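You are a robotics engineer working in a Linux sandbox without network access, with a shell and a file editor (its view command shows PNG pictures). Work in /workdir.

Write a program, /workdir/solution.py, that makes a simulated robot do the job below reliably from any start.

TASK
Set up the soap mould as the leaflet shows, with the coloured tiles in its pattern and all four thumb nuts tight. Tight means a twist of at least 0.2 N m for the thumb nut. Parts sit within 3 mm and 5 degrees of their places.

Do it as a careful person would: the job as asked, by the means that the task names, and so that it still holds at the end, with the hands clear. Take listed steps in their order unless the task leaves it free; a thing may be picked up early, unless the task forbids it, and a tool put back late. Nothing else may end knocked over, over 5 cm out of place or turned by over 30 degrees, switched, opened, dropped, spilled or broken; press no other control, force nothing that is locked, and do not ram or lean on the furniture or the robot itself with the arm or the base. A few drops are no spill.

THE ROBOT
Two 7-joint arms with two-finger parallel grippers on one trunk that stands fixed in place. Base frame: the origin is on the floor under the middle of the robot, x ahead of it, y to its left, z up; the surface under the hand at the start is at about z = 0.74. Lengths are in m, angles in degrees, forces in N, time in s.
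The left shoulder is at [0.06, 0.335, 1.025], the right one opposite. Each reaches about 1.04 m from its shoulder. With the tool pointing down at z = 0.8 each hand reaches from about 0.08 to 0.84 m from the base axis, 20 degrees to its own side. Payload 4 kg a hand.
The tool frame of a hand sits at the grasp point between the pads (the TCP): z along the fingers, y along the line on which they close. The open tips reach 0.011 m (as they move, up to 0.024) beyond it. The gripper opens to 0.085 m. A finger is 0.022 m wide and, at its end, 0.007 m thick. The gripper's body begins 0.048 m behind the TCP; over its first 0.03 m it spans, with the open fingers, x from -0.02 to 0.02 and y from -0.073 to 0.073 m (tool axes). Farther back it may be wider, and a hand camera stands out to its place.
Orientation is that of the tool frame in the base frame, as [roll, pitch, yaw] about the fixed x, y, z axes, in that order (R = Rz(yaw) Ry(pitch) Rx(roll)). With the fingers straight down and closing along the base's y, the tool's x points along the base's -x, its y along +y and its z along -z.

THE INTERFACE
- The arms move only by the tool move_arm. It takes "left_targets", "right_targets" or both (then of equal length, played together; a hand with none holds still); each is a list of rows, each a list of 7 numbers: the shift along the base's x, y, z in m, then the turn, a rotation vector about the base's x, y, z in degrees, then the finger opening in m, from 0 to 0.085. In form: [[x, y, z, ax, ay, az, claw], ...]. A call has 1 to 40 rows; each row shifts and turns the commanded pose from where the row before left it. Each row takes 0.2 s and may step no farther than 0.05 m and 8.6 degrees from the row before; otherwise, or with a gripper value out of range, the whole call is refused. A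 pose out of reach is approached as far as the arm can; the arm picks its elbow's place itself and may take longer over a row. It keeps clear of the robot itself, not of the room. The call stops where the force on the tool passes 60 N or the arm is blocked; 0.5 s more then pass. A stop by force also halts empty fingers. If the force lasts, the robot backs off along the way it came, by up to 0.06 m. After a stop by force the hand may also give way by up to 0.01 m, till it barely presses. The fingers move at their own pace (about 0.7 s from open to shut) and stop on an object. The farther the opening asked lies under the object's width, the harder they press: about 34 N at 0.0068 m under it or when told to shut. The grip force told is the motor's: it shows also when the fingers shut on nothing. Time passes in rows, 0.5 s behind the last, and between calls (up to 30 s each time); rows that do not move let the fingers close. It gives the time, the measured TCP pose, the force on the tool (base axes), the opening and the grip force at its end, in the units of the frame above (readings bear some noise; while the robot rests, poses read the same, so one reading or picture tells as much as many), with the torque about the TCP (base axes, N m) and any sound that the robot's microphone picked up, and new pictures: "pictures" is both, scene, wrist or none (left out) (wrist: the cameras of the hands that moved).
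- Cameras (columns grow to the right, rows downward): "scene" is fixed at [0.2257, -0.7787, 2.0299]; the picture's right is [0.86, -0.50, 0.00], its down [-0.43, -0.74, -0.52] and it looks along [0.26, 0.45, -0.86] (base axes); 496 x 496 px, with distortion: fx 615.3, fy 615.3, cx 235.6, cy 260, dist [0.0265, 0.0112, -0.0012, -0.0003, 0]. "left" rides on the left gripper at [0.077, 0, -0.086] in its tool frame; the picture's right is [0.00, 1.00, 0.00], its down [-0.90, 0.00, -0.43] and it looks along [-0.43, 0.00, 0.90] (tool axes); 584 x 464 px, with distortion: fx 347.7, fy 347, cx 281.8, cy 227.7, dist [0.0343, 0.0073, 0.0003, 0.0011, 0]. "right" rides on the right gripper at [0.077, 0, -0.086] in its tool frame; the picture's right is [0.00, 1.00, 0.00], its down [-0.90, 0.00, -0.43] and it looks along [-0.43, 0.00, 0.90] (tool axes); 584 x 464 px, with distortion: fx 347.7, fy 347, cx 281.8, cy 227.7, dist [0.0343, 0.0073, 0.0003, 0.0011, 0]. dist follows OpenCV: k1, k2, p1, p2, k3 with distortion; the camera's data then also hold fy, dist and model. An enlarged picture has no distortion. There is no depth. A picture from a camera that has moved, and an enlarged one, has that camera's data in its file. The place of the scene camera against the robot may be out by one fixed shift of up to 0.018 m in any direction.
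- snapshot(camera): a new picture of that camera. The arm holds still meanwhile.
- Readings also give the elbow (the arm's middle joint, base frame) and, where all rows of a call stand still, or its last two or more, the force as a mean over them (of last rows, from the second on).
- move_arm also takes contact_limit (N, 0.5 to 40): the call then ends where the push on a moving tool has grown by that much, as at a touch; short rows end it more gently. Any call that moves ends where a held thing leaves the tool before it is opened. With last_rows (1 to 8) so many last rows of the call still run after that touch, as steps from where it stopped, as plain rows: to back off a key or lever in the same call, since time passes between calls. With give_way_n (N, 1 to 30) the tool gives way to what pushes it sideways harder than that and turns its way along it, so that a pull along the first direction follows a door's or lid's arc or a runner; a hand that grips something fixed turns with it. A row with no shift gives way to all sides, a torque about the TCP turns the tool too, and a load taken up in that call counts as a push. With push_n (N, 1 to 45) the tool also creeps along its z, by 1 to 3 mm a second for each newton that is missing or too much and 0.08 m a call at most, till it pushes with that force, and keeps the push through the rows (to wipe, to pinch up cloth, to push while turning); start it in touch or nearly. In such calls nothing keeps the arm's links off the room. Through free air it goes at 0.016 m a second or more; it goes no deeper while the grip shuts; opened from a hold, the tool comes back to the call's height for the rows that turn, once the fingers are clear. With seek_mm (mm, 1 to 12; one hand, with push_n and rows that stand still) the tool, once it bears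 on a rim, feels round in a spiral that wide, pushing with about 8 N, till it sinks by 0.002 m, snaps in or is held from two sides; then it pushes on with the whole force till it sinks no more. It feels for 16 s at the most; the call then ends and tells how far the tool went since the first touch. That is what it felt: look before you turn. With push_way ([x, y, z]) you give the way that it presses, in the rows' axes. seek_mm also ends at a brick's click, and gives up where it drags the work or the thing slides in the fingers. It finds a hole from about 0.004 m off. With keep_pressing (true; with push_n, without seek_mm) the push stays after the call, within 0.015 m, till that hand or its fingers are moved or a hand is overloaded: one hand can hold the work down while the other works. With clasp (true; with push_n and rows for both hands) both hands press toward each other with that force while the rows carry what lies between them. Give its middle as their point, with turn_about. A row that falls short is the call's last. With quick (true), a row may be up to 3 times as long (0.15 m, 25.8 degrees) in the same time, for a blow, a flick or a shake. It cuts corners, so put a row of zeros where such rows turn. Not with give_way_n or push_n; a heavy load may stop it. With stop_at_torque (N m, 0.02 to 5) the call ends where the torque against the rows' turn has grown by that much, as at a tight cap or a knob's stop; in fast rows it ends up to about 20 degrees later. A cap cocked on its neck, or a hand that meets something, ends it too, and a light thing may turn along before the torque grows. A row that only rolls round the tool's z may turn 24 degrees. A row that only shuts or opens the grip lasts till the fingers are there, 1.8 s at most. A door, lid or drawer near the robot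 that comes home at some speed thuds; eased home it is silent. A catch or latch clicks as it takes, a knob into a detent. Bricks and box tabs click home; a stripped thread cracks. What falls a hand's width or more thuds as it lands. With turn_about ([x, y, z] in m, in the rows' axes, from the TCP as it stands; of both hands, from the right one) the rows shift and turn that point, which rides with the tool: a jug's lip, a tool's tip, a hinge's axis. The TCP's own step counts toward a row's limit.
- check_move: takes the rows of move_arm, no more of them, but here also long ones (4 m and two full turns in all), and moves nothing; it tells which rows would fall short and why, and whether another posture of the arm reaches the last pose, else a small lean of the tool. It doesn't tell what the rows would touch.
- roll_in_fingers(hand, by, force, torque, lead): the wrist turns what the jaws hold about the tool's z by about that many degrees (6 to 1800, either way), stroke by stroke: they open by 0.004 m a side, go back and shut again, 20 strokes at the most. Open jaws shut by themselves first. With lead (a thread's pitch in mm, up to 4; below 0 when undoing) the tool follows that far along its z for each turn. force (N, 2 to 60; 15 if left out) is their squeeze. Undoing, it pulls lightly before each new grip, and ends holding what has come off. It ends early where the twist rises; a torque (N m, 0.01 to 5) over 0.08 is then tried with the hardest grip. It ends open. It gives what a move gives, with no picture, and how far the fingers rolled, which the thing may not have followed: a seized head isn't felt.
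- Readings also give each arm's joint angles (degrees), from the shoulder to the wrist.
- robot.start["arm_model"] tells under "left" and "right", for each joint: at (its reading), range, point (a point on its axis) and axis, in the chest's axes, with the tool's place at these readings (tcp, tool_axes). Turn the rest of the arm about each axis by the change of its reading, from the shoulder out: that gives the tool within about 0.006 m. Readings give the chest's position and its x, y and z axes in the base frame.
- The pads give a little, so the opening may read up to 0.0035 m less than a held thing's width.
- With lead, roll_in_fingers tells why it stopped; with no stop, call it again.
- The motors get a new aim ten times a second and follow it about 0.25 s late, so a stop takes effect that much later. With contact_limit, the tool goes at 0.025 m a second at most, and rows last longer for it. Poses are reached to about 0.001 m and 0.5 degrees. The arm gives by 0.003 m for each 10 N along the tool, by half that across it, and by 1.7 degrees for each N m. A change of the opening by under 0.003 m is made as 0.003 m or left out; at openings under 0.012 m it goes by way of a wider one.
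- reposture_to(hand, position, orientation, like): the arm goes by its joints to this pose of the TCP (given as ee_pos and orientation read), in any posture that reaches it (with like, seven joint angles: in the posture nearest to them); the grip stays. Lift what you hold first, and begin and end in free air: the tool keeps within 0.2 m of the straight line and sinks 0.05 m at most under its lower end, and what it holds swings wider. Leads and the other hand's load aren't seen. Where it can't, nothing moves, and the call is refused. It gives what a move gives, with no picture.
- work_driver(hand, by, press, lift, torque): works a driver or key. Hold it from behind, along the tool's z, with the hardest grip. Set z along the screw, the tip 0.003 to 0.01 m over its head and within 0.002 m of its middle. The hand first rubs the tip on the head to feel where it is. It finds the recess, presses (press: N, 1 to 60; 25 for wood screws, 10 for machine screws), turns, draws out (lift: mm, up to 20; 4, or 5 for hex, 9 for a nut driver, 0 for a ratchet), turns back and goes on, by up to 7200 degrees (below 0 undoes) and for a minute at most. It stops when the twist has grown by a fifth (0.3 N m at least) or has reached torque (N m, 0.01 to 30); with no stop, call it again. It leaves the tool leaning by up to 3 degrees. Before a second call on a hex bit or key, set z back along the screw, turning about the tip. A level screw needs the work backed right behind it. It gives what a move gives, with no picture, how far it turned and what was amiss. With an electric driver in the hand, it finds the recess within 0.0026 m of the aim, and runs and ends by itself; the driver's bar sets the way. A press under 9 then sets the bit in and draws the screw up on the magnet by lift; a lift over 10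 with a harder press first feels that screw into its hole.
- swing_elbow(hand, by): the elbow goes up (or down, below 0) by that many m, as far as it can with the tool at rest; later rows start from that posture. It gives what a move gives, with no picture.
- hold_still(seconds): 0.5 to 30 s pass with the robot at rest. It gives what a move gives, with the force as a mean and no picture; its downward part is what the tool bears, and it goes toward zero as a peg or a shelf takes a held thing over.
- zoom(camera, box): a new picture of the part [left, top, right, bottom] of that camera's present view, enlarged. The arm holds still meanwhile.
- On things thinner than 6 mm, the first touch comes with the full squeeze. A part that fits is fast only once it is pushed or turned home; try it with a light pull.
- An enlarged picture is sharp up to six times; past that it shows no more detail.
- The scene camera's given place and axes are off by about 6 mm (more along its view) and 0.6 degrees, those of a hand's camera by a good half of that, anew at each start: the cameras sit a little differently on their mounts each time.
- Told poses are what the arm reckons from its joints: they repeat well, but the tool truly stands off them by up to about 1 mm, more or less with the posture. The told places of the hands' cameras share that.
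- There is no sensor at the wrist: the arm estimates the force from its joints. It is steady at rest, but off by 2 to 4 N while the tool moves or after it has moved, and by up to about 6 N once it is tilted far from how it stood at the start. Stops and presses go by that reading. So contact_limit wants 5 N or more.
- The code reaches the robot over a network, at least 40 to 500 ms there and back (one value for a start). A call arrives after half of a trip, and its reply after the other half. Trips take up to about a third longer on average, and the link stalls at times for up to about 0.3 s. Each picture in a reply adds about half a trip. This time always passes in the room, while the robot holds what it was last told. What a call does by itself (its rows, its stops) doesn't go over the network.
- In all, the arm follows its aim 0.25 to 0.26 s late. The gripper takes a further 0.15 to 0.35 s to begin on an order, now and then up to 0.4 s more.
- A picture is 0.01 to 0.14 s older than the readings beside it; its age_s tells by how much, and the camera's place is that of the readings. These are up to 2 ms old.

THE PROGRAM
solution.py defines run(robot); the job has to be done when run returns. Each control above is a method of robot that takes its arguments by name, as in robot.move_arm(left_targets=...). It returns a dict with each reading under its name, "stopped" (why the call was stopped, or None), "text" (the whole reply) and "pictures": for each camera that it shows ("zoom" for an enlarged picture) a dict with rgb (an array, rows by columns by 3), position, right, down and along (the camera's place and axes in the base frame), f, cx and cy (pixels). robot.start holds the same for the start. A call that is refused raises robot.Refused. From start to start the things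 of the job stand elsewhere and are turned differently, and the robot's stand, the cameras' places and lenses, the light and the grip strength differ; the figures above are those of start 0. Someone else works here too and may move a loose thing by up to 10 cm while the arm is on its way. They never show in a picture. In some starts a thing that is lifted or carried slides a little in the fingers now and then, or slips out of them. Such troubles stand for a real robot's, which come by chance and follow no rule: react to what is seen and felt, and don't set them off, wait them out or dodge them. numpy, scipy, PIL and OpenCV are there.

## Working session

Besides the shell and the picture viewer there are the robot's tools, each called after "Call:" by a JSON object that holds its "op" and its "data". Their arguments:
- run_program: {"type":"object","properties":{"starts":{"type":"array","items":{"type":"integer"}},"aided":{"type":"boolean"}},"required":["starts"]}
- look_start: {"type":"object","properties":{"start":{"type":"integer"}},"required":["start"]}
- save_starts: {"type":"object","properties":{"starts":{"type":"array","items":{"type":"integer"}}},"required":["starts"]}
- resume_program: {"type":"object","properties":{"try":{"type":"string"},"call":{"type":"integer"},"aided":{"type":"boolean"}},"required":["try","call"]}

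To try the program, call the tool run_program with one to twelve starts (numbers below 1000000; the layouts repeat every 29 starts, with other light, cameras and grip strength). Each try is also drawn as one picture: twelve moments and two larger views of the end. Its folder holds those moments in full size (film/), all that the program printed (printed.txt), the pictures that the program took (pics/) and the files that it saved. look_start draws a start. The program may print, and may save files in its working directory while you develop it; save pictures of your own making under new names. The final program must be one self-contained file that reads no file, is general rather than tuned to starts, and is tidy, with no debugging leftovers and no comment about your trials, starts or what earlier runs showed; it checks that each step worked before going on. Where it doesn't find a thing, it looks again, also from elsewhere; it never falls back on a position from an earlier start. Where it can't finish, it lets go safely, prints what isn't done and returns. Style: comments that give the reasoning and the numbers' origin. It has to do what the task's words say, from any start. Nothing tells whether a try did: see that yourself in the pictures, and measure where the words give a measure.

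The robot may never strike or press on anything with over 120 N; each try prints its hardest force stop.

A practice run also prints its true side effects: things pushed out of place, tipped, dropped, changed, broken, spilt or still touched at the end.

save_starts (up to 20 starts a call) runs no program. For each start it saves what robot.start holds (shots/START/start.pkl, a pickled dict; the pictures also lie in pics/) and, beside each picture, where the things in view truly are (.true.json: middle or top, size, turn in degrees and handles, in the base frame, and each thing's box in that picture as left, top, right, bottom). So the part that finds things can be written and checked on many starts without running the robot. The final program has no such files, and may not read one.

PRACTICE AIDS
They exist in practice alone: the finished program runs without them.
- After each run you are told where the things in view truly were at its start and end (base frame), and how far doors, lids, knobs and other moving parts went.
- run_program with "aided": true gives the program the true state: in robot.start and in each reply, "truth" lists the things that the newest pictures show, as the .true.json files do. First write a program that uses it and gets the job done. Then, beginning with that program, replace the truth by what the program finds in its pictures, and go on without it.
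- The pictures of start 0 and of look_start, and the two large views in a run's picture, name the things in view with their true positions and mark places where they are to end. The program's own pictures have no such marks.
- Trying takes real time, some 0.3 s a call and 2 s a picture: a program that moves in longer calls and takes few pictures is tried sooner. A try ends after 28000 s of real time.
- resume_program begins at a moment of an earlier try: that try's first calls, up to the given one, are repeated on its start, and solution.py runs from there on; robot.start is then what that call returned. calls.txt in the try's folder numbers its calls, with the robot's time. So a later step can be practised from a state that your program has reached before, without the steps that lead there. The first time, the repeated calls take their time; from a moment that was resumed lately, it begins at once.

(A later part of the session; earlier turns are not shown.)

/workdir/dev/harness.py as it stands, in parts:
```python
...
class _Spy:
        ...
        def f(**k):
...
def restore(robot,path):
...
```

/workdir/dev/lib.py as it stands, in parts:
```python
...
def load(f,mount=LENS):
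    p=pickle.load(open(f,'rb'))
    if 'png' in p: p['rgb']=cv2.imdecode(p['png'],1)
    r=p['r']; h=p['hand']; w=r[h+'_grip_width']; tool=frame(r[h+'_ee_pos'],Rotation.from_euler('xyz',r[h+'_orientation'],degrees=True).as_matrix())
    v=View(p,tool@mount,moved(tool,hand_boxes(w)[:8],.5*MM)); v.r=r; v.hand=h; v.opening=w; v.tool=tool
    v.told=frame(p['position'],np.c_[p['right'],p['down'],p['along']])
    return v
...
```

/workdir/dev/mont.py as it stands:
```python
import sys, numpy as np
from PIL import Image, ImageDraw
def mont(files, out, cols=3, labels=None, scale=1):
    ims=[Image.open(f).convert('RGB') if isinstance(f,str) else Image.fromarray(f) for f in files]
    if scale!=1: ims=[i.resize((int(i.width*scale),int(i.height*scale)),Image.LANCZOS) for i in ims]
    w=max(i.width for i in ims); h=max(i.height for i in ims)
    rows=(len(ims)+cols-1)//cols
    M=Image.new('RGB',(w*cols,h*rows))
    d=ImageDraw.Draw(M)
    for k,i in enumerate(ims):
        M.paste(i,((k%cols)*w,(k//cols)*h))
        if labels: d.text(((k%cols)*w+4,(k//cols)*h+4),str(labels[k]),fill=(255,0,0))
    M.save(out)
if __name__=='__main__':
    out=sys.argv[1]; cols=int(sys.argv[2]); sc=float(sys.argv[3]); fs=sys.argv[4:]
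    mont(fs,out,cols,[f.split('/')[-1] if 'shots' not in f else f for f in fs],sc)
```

```bash
cd /workdir && grep '#' runs/013_start0/calls.log | cut -c5-150 | tr -d ',' | grep -v -e '^ pick' -e '^ grip' -e 'take err' | tail -n +22
```

```text
 fitted green tile [0.49 0.46 0.03 0.0 0.0 -0.08] 0.8696 115
 checkpoint 35
 ===== pink tile right 0
 in hand [0.23 0.04 -0.19 -0.01 0.41 0.18] 0.9048 84
 base [-0.01 -0.17 -0.57 0.0 0.0 0.12] 0.9479 499
 in hand [0.04 0.08 -0.19 -0.02 -0.42 -0.06] 0.9286 84
 base [-0.08 0.26 0.18 0.0 0.0 0.11] 0.9071 312
 settle [1.19 -0.02 0.3 -0.01 0.03 -0.02]
 settle [-0.31 -0.42 -0.5 -0.01 0.03 -0.02]
 settle [-0.31 -0.42 -0.5 -0.01 0.03 -0.02]
 settle [0.19 0.58 0.6 -0.01 0.03 -0.02]
 settle [0.19 0.68 -0.5 -0.01 0.03 -0.02]
 settle [-0.01 -0.32 -0.3 -0.01 0.03 -0.02]
 entry [0.36 0.13 0.5 -0.03 0.02 -0.02] [-0.5 -0.8 1.4]
 down 0.0005  [0.36 0.13 0.0 -0.03 0.02 -0.02] [-0.8 -1.2 1.9]
 down -0.001  [0.58 0.18 -1.5 -0.13 0.02 -0.02] [-0.6 -0.7 3.4]
 down -0.0025  [0.77 0.14 -3.0 -0.03 0.02 -0.02] [-0.7 -0.2 6.1]
 base [-0.07 -0.16 0.18 0.0 0.0 -0.26] 0.9565 620
 fitted pink tile [0.11 0.0 -0.0 0.0 0.0 0.03] 0.9915 118
 checkpoint 59
 ===== pink tile right 0
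 in hand [-0.52 0.01 -0.34 -0.01 -0.51 0.23] 0.9125 80
 base [0.21 0.32 -0.62 0.0 0.0 -0.13] 0.9818 549
 in hand [0.12 0.05 0.01 -0.02 0.2 -0.15] 0.9048 84
 base [-0.03 0.6 0.49 0.0 0.0 0.11] 0.9112 214
 settle [0.43 -0.5 -0.62 0.1 0.01 0.24]
 settle [-0.67 -0.0 0.38 0.1 0.01 -0.26]
 settle [1.03 0.1 0.38 0.12 0.11 -0.36]
 settle [-0.27 0.4 -0.52 -0.19 -0.33 0.24]
 settle [-0.27 0.2 -0.62 0.12 0.11 -0.26]
 settle [-0.47 0.3 0.38 0.12 0.11 0.24]
 entry [0.68 -0.6 -0.22 -0.13 0.01 0.14] [0.5 1.9 0.3]
 down 0.0005  [0.68 -0.6 -0.72 -0.13 0.01 0.14] [0.5 2.2 0.2]
 down -0.001  [0.72 -0.41 -1.82 -0.03 0.11 0.24] [-0.2 -0.3 2.7]
 down -0.0025  [0.47 -0.15 -3.22 -0.03 0.41 0.24] [-2.1 3.0 7.9]
 base [0.41 -0.77 -0.31 0.0 0.0 -0.07] 0.9776 715
 fitted pink tile [0.08 -0.05 -0.01 0.0 0.0 0.1] 1.0 119
 checkpoint 83
 ===== grooved side left 0
 in hand [0.88 -0.17 -1.13 0.03 0.57 -0.09] 0.9091 77
 base [0.62 0.02 0.7 0.0 0.0 -0.29] 0.9793 579
 in hand [1.02 -0.07 -0.52 0.01 -1.23 -0.07] 0.9494 79
 base [0.39 0.28 -0.4 0.0 0.0 -0.07] 0.9744 547
 settle [-0.52 0.09 -0.17 0.07 0.05 0.04]
 settle [0.38 0.49 -0.17 0.1 0.14 0.14]
 settle [-0.02 0.49 -0.47 -0.05 -0.03 0.04]
 settle [0.38 -0.21 0.23 -0.05 -0.03 0.04]
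 settle [0.28 -0.21 0.33 -0.05 -0.03 0.04]
 settle [0.18 -0.21 0.13 -0.07 -0.13 0.14]
 entry [0.47 0.38 -4.58 0.04 -0.04 0.04] [-2.4 1.6 6.9]
 wiggle 0 1 [0.73 0.63 -4.58 0.14 -0.04 0.04] [-1.9 2.2 6.9]
 wiggle 0 -1 [0.71 0.12 -4.48 -0.26 -0.04 0.14] [-1.3 -1.1 5.9]
 wiggle 1 0 [0.83 0.19 -4.48 -0.06 -0.14 0.14] [-2.6 0.8 6.8]
 wiggle -1 0 [0.81 0.1 -4.48 -0.16 -0.04 0.14] [1.3 -0.6 5.6]
 wiggle 1 1 [2.01 0.54 1.3 0.14 -0.34 -0.16] [2.5 0.7 -3.2]
 down 0.004 stopped in row 6 (le [1.61 0.47 -31.59 0.14 -0.24 -0.06] [2.6 2.4 1.0]
 down 0.0005  [1.9 0.25 -2.8 0.04 0.06 -0.16] [6.3 -0.6 2.3]
 down -0.001  [1.87 0.16 -2.6 0.14 0.16 -0.16] [6.1 -0.3 3.0]
 down -0.0025  [1.86 0.16 -4.1 0.14 0.16 -0.16] [5.5 0.0 4.4]
 out [1.79 0.18 -1.59 0.14 0.16 -0.16] [6.5 0.5 1.6]
 base [-0.69 -0.19 0.58 0.0 0.0 0.14] 0.9579 760
 fitted grooved side [-0.06 -0.09 -0.01 0.0 0.0 0.16] 0.9847 131
 checkpoint 115
 ===== grooved side left 0
 in hand [0.7 -0.06 -0.64 0.01 -0.21 -0.11] 0.9103 78
 base [0.12 -0.03 -0.18 0.0 0.0 0.12] 0.9396 811
 in hand [-0.08 -0.11 0.11 0.02 0.26 0.04] 0.8974 78
 base [-0.44 -0.1 0.22 0.0 0.0 0.16] 0.9437 781
 settle [1.94 0.4 -1.19 0.13 0.44 -0.02]
 settle [0.44 0.1 0.81 0.26 -0.31 -0.03]
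 settle [0.34 0.1 -0.19 -0.18 -0.0 -0.02]
 settle [0.34 0.1 0.01 -0.18 -0.0 -0.02]
 settle [-0.36 0.0 0.61 0.28 -0.21 0.07]
 settle [-0.66 0.2 -0.99 -0.18 -0.0 -0.02]
 entry [-0.52 -0.29 0.51 0.18 -0.04 -0.02] [1.8 -1.3 0.3]
 down 0.004  [-0.25 -0.45 0.61 0.18 -0.04 -0.02] [1.0 -0.1 0.1]
 down 0.0005  [-0.23 -0.36 0.41 0.18 -0.04 0.08] [1.0 -0.3 -0.9]
 down -0.001  [-0.03 -0.4 -0.59 0.08 0.06 0.08] [1.1 -0.5 1.0]
 down -0.0025  [0.08 -0.33 -2.09 0.08 0.06 0.08] [-0.4 0.1 3.5]
 out [-0.44 -0.82 0.51 -0.02 0.06 0.08] [-0.5 -1.9 0.8]
 base [0.22 -0.75 0.35 0.0 0.0 0.03] 0.9269 971
 fitted grooved side [-0.18 -0.23 -0.02 0.0 0.0 -0.11] 0.9403 134
 checkpoint 141
 base [0.1 0.57 0.26 0.0 0.0 -0.12] 0.949 1393
 fitted grooved side [-0.3 -0.31 -0.03 0.0 0.0 -0.04] 0.9273 275
 fitted grooved side [0.2 -0.35 -0.02 0.0 0.0 0.04] 0.9395 281
 base [0.09 0.07 -0.44 0.0 0.0 -0.01] 0.95 1440
 fitted grooved side [-0.05 -0.06 -0.02 0.0 0.0 -0.0] 0.9278 277
 fitted grooved side [0.13 -0.2 -0.02 0.0 0.0 0.02] 0.9324 281
 seats [[-0.41 -0.46 -0.06 0.0 0.0 0.11] [0.15 -0.79 -0.06 0.0 0.0 -0.05]]
 base [-0.93 -0.88 -1.1 0.0 0.0 -0.04] 0.9577 1395
 fitted grooved side [-0.12 0.04 -0.05 0.0 0.0 -0.13] 0.9422 173
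 fitted grooved side [0.22 -0.26 -0.01 0.0 0.0 -0.01] 0.9273 330
 base [-0.08 0.01 -0.12 0.0 0.0 0.01] 0.9598 1393
 fitted grooved side [-0.1 0.01 -0.04 0.0 0.0 -0.02] 0.9595 173
 fitted grooved side [0.06 -0.08 -0.0 0.0 0.0 -0.01] 0.9273 330
 seats [[-0.62 -0.42 -0.15 0.0 0.0 -0.04] [0.43 -1.13 -0.08 0.0 0.0 -0.07]]
 checkpoint 145
 ===== end board left 12
 in hand [0.79 -0.07 -0.19 0.02 0.21 -0.03] 0.6522 46
 base [-0.05 0.19 0.17 0.0 0.0 0.09] 0.9418 962
 span 131.51 [-94.87 -0.26 14.59] -90.08
 in hand [0.09 0.12 -0.1 -0.03 -0.02 -0.0] 0.3182 44
 base [-0.01 0.04 0.18 0.0 0.0 -0.08] 0.898 814
 settle [0.7 -0.54 -1.12 0.24 0.16 -0.19]
 settle [0.7 -0.24 0.18 -0.12 -0.06 -0.23]
 settle [0.5 -0.14 0.18 -0.2 0.06 0.05]
 settle [0.6 -0.34 0.58 -0.05 -0.18 -0.01]
 settle [0.4 -0.24 0.58 -0.07 -0.28 0.01]
 settle [0.5 -0.24 0.58 -0.07 -0.28 0.01]
 entry [0.02 -0.69 -0.63 0.12 -0.0 -0.04] [0.6 4.0 0.3]
 down 0.004  [0.96 -0.72 -6.66 0.3 0.2 0.05] [1.3 6.3 5.6]
 down 0.0005  [1.66 -0.82 -10.09 0.3 0.2 0.05] [-0.8 7.6 10.7]
 down -0.001  [1.96 -0.82 -11.56 0.4 0.2 0.05] [-1.5 8.0 12.0]
 down -0.0025  [2.25 -0.82 -12.93 0.4 0.2 0.05] [-2.7 8.7 14.5]
 out [1.72 -1.52 -10.69 0.08 0.2 0.15] [-5.8 9.8 13.3]
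 base [-0.14 0.04 0.61 0.0 0.0 -0.06] 0.9136 1007
 fitted end board [-0.04 -0.3 0.0 0.0 0.0 0.07] 1.0 71
 checkpoint 172
 ===== end board left 0
 in hand [0.55 -0.05 -0.41 0.01 0.14 -0.01] 0.9259 54
 base [-0.16 0.14 -0.3 0.0 0.0 -0.02] 0.9293 820
 span 131.59 [95.93 -0.45 14.59] 89.92
 in hand [-0.1 -0.0 -0.22 0.0 0.11 0.02] 0.9444 54
 base [0.08 -0.08 0.38 0.0 0.0 -0.04] 0.9132 657
 settle [2.86 0.85 -0.65 0.19 -0.24 -0.01]
 settle [-0.24 0.05 0.55 -0.25 0.07 -0.01]
 settle [-0.14 -0.25 -0.65 -0.25 0.07 -0.01]
 settle [-0.14 -0.45 -0.35 0.19 -0.24 -0.01]
 settle [-0.14 -0.15 1.05 0.19 -0.24 -0.01]
 settle [0.36 0.35 -0.35 0.06 0.51 -0.01]
 entry [0.42 0.27 0.25 0.01 -0.26 -0.01] [-0.1 -0.1 -0.1]
 down 0.004  [0.62 0.22 -0.25 0.01 -0.26 -0.01] [1.0 0.7 0.3]
 down 0.0005  [-0.52 -0.22 -0.06 -0.09 -0.26 -0.01] [0.8 0.8 0.5]
 down -0.001  [-0.4 -0.15 -0.36 0.01 -0.26 -0.01] [1.0 0.5 0.2]
 down -0.0025  [-0.27 -0.49 -1.56 0.01 -0.26 -0.01] [1.2 1.3 2.3]
 out [-0.02 0.99 0.35 0.01 -0.36 -0.21] [4.3 0.1 -1.6]
 base [0.08 -0.12 0.44 0.0 0.0 0.15] 0.9076 920
 fitted end board [0.39 -0.62 0.01 0.0 0.0 0.12] 1.0 69
 checkpoint 199
 base [1.61 1.03 -0.88 0.0 0.0 0.02] 0.9355 1567
 fitted grooved side [0.16 0.14 -0.02 0.0 0.0 0.08] 0.9412 255
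 fitted grooved side [-0.02 0.16 -0.01 0.0 0.0 -0.05] 0.9302 258
 base [0.01 0.01 0.09 0.0 0.0 -0.02] 0.9434 1554
 fitted grooved side [0.04 0.03 -0.02 0.0 0.0 0.03] 0.9328 253
 fitted grooved side [-0.01 0.01 -0.01 0.0 0.0 0.02] 0.9302 258
 seats [[-0.43 -0.25 -0.19 0.0 0.0 0.06] [0.4 -0.96 -0.1 0.0 0.0 -0.1]]
 base [-1.63 -1.01 -0.32 0.0 0.0 -0.02] 0.9635 1508
 fitted grooved side [-0.18 -0.01 -0.05 0.0 0.0 -0.06] 0.9625 160
 fitted grooved side [0.16 -0.25 -0.03 0.0 0.0 0.09] 0.9485 291
 base [-0.07 -0.01 -0.1 0.0 0.0 0.0] 0.9601 1527
 fitted grooved side [-0.06 -0.0 -0.04 0.0 0.0 -0.01] 0.9812 160
 fitted grooved side [0.07 -0.08 -0.03 0.0 0.0 0.01] 0.9522 293
 seats [[-0.67 -0.26 -0.28 0.0 0.0 -0.0] [0.63 -1.29 -0.16 0.0 0.0 0.01]]
 checkpoint 203
 ===== short divider left 0
 in hand [0.17 -0.05 0.31 0.01 0.81 0.0] 0.9348 46
 base [0.29 0.12 0.37 0.0 0.0 -0.05] 0.9738 1183
 span 131.56 [-45.35 -0.52 14.48] 89.98
 in hand [-0.08 0.11 0.06 -0.03 0.18 -0.07] 0.9535 43
 base [-0.12 -0.12 0.08 0.0 0.0 -0.02] 0.945 964
 settle [3.65 1.24 -1.32 -0.09 0.01 -0.02]
 settle [-0.75 -0.36 -0.22 0.37 -0.2 -0.01]
 settle [-0.45 0.04 0.08 -0.16 0.13 -0.02]
 settle [-0.55 0.04 -0.02 -0.07 0.1 -0.02]
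 settle [0.75 0.64 -0.12 -0.07 0.1 -0.02]
 settle [0.55 -0.46 0.38 0.28 -0.18 -0.01]
 checkpoint 221
 settle [3.15 1.14 -1.12 -0.09 0.01 -0.02]
 settle [-0.05 0.54 -0.42 0.28 -0.18 -0.01]
 settle [-0.25 -0.06 -0.12 -0.16 0.13 -0.02]
 >>> off (0 0 0) [-0.21 -0.11 0.98 -0.01 -0.19 -0.02] [0.7 -0.1 0.8]
 in hand [2.33 -0.07 0.07 0.02 1.7 -0.0] 0.8889 18
 base [-0.0 0.19 0.35 0.0 0.0 0.07] 0.9525 927
 settle [3.08 1.62 -0.52 -0.07 0.1 -0.02]
 settle [-0.32 -0.48 -0.32 0.28 -0.18 -0.01]
 settle [-0.42 -0.48 -0.72 0.28 -0.18 -0.01]
 >>> off (0 1.2 0) [-0.01 -0.54 -0.02 0.19 -0.09 -0.02] [3.9 -0.6 -0.5]
 in hand [-0.74 -0.1 0.16 0.02 0.99 -0.01] 0.9444 18
 base [0.39 0.0 -0.26 0.0 0.0 -0.02] 0.9489 958
 settle [3.11 0.57 -1.12 -0.07 0.1 -0.02]
 settle [-0.49 0.27 -0.02 0.28 -0.18 -0.01]
 settle [-0.49 0.37 -0.22 0.28 -0.18 -0.01]
 >>> off (0 -1.2 0) [0.09 0.6 0.78 -0.01 -0.09 -0.02] [0.5 0.0 -0.4]
 in hand [0.44 0.07 0.11 -0.02 -0.6 0.02] 0.9444 18
 base [-0.47 0.14 -0.08 0.0 0.0 -0.03] 0.9634 928
 settle [3.15 0.64 -0.62 0.25 -0.3 -0.31]
 settle [-0.05 0.54 -0.22 -0.22 -0.08 0.19]
 settle [0.05 0.54 -0.42 -0.22 -0.08 0.19]
 >>> off (0 0 0.9) [-0.73 -0.18 0.37 0.37 -0.09 0.18] [0.7 1.3 0.2]
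 in hand [0.58 0.05 0.04 -0.01 -0.75 0.04] 0.8889 18
 base [0.15 -0.47 0.3 0.0 0.0 -0.08] 0.9402 919
 settle [2.56 0.9 -0.52 0.24 -0.36 -0.11]
 settle [0.26 0.3 0.08 -0.21 -0.06 -0.11]
 settle [0.06 0.2 -0.52 0.1 0.39 -0.12]
 >>> off (0 0.7 -0.7) [0.24 -0.18 -4.02 0.0 -0.69 -0.22] [-0.1 1.6 5.1]
 wiggle 0 1 [0.17 0.96 -3.52 0.3 -0.49 0.09] [1.7 0.7 3.9]
 wiggle 0 -1 [0.12 -2.22 0.08 -0.2 -0.19 0.08] [0.0 1.8 -0.5]
 in hand [-0.61 -0.1 -0.04 0.03 0.48 -0.04] 0.9444 18
 base [-0.1 0.16 -0.06 0.0 0.0 0.06] 0.921 962
 settle [3.23 0.69 -0.49 -0.21 -0.07 -0.31]
 settle [-0.27 0.39 -0.49 0.25 -0.28 0.19]
 settle [-0.47 -0.11 0.01 0.13 0.06 0.18]
 >>> off (1.8 0 0) [0.21 0.5 0.12 0.08 0.01 0.18] [-0.2 0.7 0.2]
 in hand [-1.77 0.05 0.13 -0.01 2.38 0.05] 1.0 18
 base [-0.03 -0.09 -0.49 0.0 0.0 -0.03] 0.9401 918
 settle [2.98 1.28 -1.35 0.13 0.06 -0.32]
 settle [-0.12 0.08 1.25 -0.18 -0.38 0.19]
 settle [-0.22 -0.52 -0.35 0.13 0.06 0.18]
 >>> off (-1.8 0.8 0) [1.4 0.17 -3.03 0.28 -0.09 0.28] [1.1 -1.4 3.9]
 wiggle 0 1 [1.34 0.8 -2.93 0.59 0.11 0.08] [3.6 -2.2 3.1]
 wiggle 0 -1 [1.08 -1.41 0.17 -0.02 0.21 0.18] [-1.9 -2.2 1.6]
 in hand [-0.82 0.02 0.14 -0.01 1.16 0.04] 1.0 18
 base [0.19 0.35 0.48 0.0 0.0 0.04] 0.9405 975
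 settle [3.05 0.54 -1.02 0.13 0.06 -0.32]
 settle [-0.05 0.54 0.68 -0.18 -0.38 0.19]
 settle [-0.05 0.34 -0.72 0.13 0.06 0.18]
 >>> off (0 0 0) [0.43 0.36 0.19 0.08 0.11 0.18] [1.2 0.9 0.4]
 in hand [-0.01 -0.05 0.14 0.01 0.04 -0.0] 0.9444 18
 base [-0.22 -0.25 0.1 0.0 0.0 -0.0] 0.9391 920
 real time 452.68
```

```bash
cd /workdir
sed -n '/===== end board left 12/,/checkpoint 172/p' runs/013_start0/calls.log | grep -v '#' | cut -c1-210 | tr -d ','; cd dev; cat > pv.py <<'E'
# pv.py run n1 n2 ... : montage of saved pictures
from lib import *
d=glob.glob(f'/workdir/runs/{sys.argv[1]}*')[0]; a=sys.argv[2:]
fs=sorted(glob.glob(d+'/p*.pkl'))
if '-' in a[0]: lo,hi=map(int,a[0].split('-')); fs=[f for f in fs if lo<=int(f[-8:-4])<=hi]
else: fs=[f for f in fs if str(int(f[-8:-4])) in a]
ims=[cv2.imdecode(pickle.load(open(f,'rb'))['png'],1) for f in fs]
mont(ims,'/workdir/dev/v/a.png',3 if len(ims)<10 else 4,[f[-8:-4] for f in fs],scale=1 if len(ims)<7 else .75)
E
python pv.py 013 146-172
```

```text
146 t=225.1 move_arm {'left_targets': 15} -> [0.7578 0.4127 0.851] [179.9 -12.2 -45.0] F[0.2 0.2 -1.0] T[-0.05 -0.04 -0.06] w0.0848 g0.0 q7=54.5  {'left_mean force': [0.22 0.51 -0.98] 'right_mean for
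147 t=225.1 snapshot {'camera': 'left'} -> [0.7578 0.4127 0.851] [179.9 -12.2 -45.0] F[0.2 0.2 -1.0] T[-0.05 -0.04 -0.06] w0.0848 g0.0 q7=54.5  {'taken': ''}
148 t=227.3 move_arm {'left_targets': 3} -> [0.7597 0.4104 0.8281] [179.9 -12.2 -45.3] F[0.3 0.8 -0.5] T[-0.13 0.05 -0.14] w0.0238 g0.0 q7=55.0  {'left_mean force': [0.34 0.79 -0.45] 'right_mean forc
149 t=229.8 move_arm {'left_targets': 2 'contact_limit': 10} -> [0.7693 0.4045 0.7839] [179.9 -12.2 -45.3] F[0.4 -0.4 -0.1] T[0.02 0.19 0.02] w0.0238 g0.1 q7=54.9  
150 t=231.3 move_arm {'left_targets': 1} -> [0.7694 0.4049 0.7838] [179.9 -12.2 -45.3] F[0.5 -0.5 0.0] T[0.03 0.22 0.03] w0.0099 g34.1 q7=54.9  {'left_mean force': [0.51 -0.46 -0.05] 'right_mean forc
151 t=232.7 move_arm {'left_targets': 3} -> [0.7692 0.405 0.8047] [179.9 -12.2 -45.3] F[1.3 -0.9 -1.8] T[0.18 0.18 -0.12] w0.0099 g33.7 q7=54.7  
152 t=236.5 move_arm {'left_targets': 15} -> [0.6741 -0.0291 0.8692] [179.9 -12.1 -103.0] F[0.1 0.1 -1.4] T[-0.05 0.07 -0.03] w0.0099 g34.0 q7=73.3  {'left_mean force': [0.32 -0.31 -0.79] 'right_mean
153 t=236.5 snapshot {'camera': 'left'} -> [0.6741 -0.0291 0.8692] [179.9 -12.1 -103.0] F[0.1 0.1 -1.4] T[-0.05 0.07 -0.03] w0.0099 g34.0 q7=73.3  {'taken': ''}
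154 t=238.3 move_arm {'left_targets': 3} -> [0.6757 -0.0289 0.8465] [-179.8 -11.9 -103.1] F[2.0 2.3 2.4] T[-0.14 -0.09 0.02] w0.0099 g33.8 q7=73.3  
155 t=238.3 snapshot {'camera': 'left'} -> [0.6757 -0.0289 0.8465] [-179.8 -11.9 -103.1] F[2.0 2.3 2.4] T[-0.14 -0.09 0.02] w0.0099 g33.8 q7=73.3  {'taken': ''}
156 t=239.8 move_arm {'left_targets': 2} -> [0.6758 -0.0287 0.8416] [-179.8 -12.0 -103.1] F[3.1 1.7 -0.6] T[-0.21 -0.15 0.01] w0.0099 g34.3 q7=73.5  
157 t=240.9 move_arm {'left_targets': 2} -> [0.6758 -0.029 0.8403] [179.9 -11.7 -103.0] F[1.9 2.8 0.2] T[-0.15 -0.07 -0.02] w0.0099 g33.6 q7=73.4  
158 t=242.0 move_arm {'left_targets': 2} -> [0.676 -0.0291 0.8403] [-180.0 -11.6 -103.3] F[1.4 3.3 0.4] T[-0.17 -0.04 0.09] w0.0099 g34.0 q7=73.7  
159 t=243.1 move_arm {'left_targets': 2} -> [0.6759 -0.0289 0.8399] [179.8 -11.8 -103.2] F[1.3 3.2 0.1] T[-0.09 -0.02 0.08] w0.0099 g33.8 q7=73.6  
160 t=244.2 move_arm {'left_targets': 2} -> [0.6761 -0.029 0.8399] [179.7 -11.8 -103.2] F[0.9 3.6 -0.2] T[-0.08 0.01 0.04] w0.0099 g34.0 q7=73.7  
161 t=245.3 move_arm {'left_targets': 2} -> [0.676 -0.029 0.8399] [179.7 -11.8 -103.2] F[0.9 3.6 -0.3] T[-0.07 0.02 0.04] w0.0099 g33.6 q7=73.7  
162 t=246.4 move_arm {'left_targets': 2} -> [0.6765 -0.0292 0.8399] [179.9 -11.6 -103.3] F[0.2 4.2 -1.1] T[0.05 0.03 -0.07] w0.0099 g33.8 q7=73.6  
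163 t=246.4 zoom {'camera': 'left' 'box': [175 17 388 186]} -> [0.6765 -0.0292 0.8399] [179.9 -11.6 -103.3] F[0.2 4.2 -1.1] T[0.05 0.03 -0.07] w0.0099 g33.8 q7=73.6  {'2.75 times; it has an f cx an
164 t=248.5 move_arm {'left_targets': 5} -> [0.6772 -0.0293 0.8356] [-179.9 -11.8 -103.2] F[0.6 4.0 0.3] T[-0.04 0.01 0.03] w0.0099 g33.9 q7=73.7  
165 t=251.0 move_arm {'left_targets': 9 'contact_limit': 10} -> [0.6773 -0.029 0.8092] [-179.7 -12.0 -103.3] F[1.3 6.3 5.6] T[-0.32 0.18 -0.07] w0.0099 g33.4 q7=74.0  
166 t=251.9 move_arm {'left_targets': 1 'contact_limit': 10} -> [0.6774 -0.029 0.8092] [-179.7 -12.0 -103.3] F[-0.8 7.6 10.7] T[-0.28 0.24 -0.06] w0.0099 g33.3 q7=74.0  
167 t=252.8 move_arm {'left_targets': 1 'contact_limit': 10} -> [0.6774 -0.029 0.8092] [-179.6 -12.0 -103.3] F[-1.5 8.0 12.0] T[-0.26 0.25 -0.08] w0.0099 g33.7 q7=74.0  
168 t=253.7 move_arm {'left_targets': 1 'contact_limit': 10} -> [0.6774 -0.029 0.8091] [-179.6 -12.0 -103.3] F[-2.7 8.7 14.5] T[-0.22 0.26 -0.05] w0.0099 g33.8 q7=74.0  
169 t=255.2 move_arm {'left_targets': 4} -> [0.6781 -0.0291 0.8093] [-179.9 -12.0 -103.4] F[-5.8 9.8 13.3] T[-0.25 0.29 -0.07] w0.0099 g34.0 q7=74.3  
170 t=257.2 move_arm {'left_targets': 1} -> [0.6772 -0.0289 0.8089] [-179.8 -12.0 -103.3] F[1.4 1.9 -1.3] T[-0.25 0.17 -0.08] w0.0201 g0.1 q7=74.0  {'left_mean force': [1.37 1.96 -1.17] 'right_mean f
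171 t=258.5 move_arm {'left_targets': 3} -> [0.6781 -0.0315 0.8589] [-179.8 -12.0 -103.3] F[0.6 1.0 -0.6] T[-0.11 0.08 -0.05] w0.0201 g0.0 q7=73.7  
172 t=258.5 snapshot {'camera': 'left'} -> [0.6781 -0.0315 0.8589] [-179.8 -12.0 -103.3] F[0.6 1.0 -0.6] T[-0.11 0.08 -0.05] w0.0201 g0.0 q7=73.7  {'taken': ''}
```

View /workdir/dev/v/a.png

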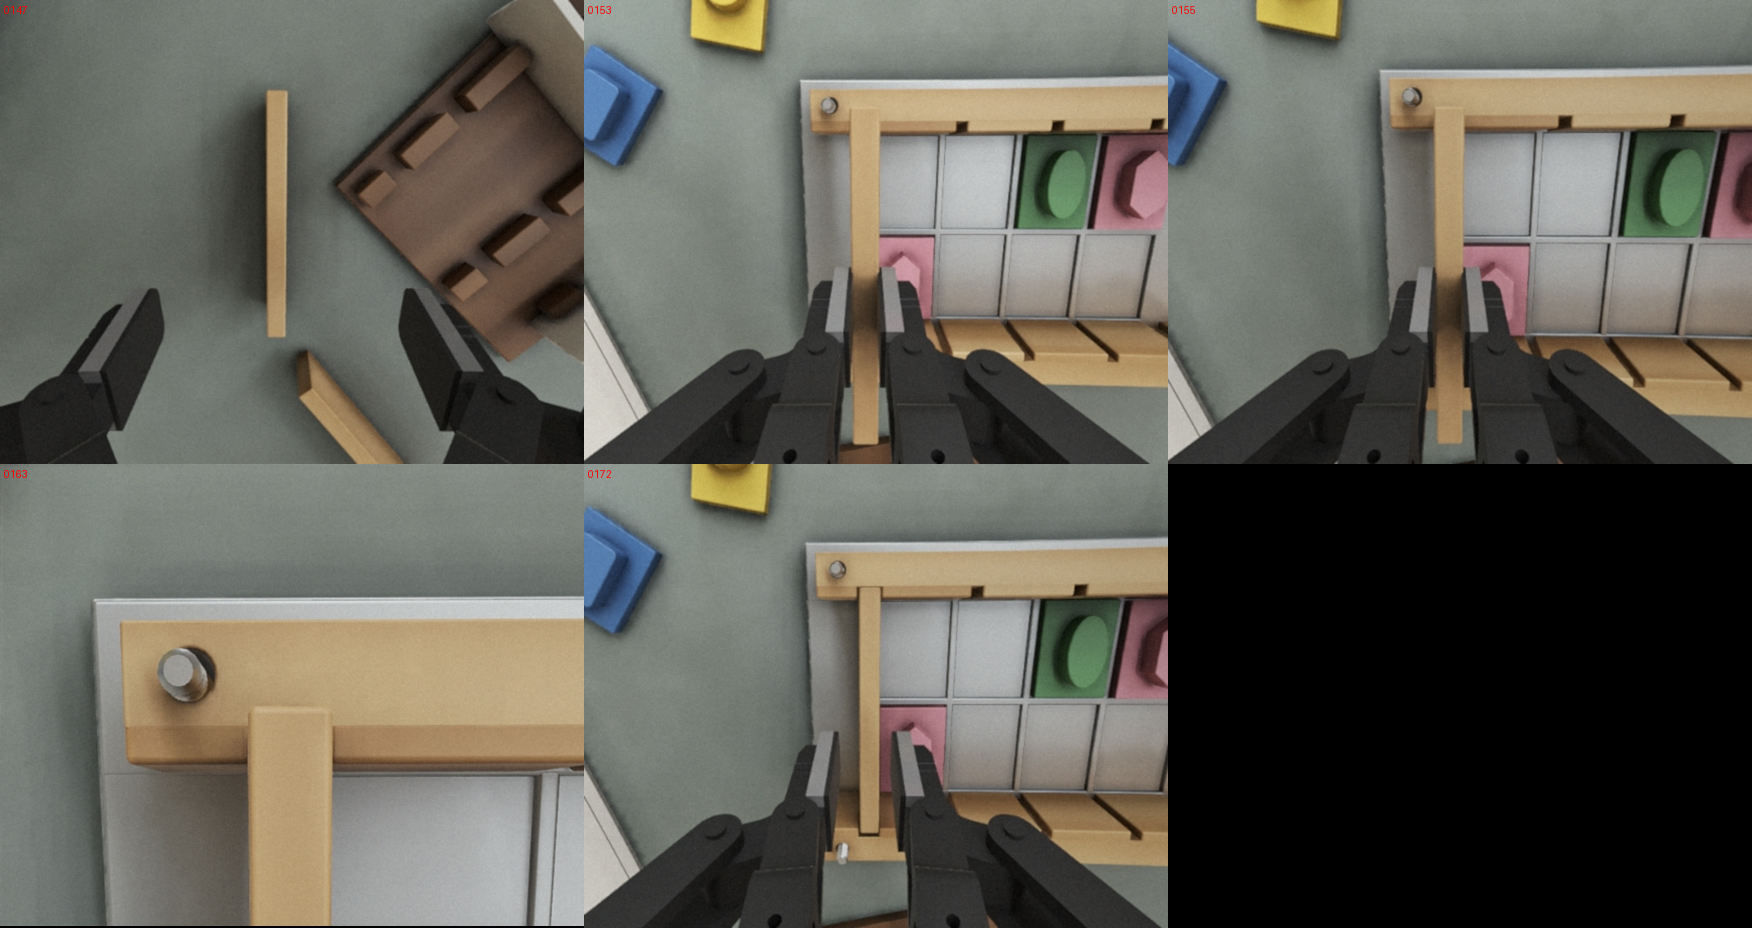

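```bash
cd /workdir; ls; wc -l src/*.py dev/*.py
```

```text
dev
pics
runs
shots
solution.py
src
start0
   79 src/00_head.py
  270 src/10_view.py
  153 src/20_parts.py
  215 src/30_arm.py
  128 src/60_job.py
   41 dev/base0.py
   17 dev/collect.py
   20 dev/geo.py
   48 dev/harness.py
   46 dev/lib.py
  125 dev/main1.py
   32 dev/main2.py
   16 dev/mont.py
    8 dev/pv.py
   13 dev/stats.py
   12 dev/stats2.py
   16 dev/t1.py
   42 dev/t_base.py
   40 dev/t_cal.py
   30 dev/t_fing.py
   24 dev/t_fing2.py
   15 dev/t_geo.py
   24 dev/t_geo2.py
   19 dev/t_rack.py
   35 dev/t_tile.py
 1468 total
```

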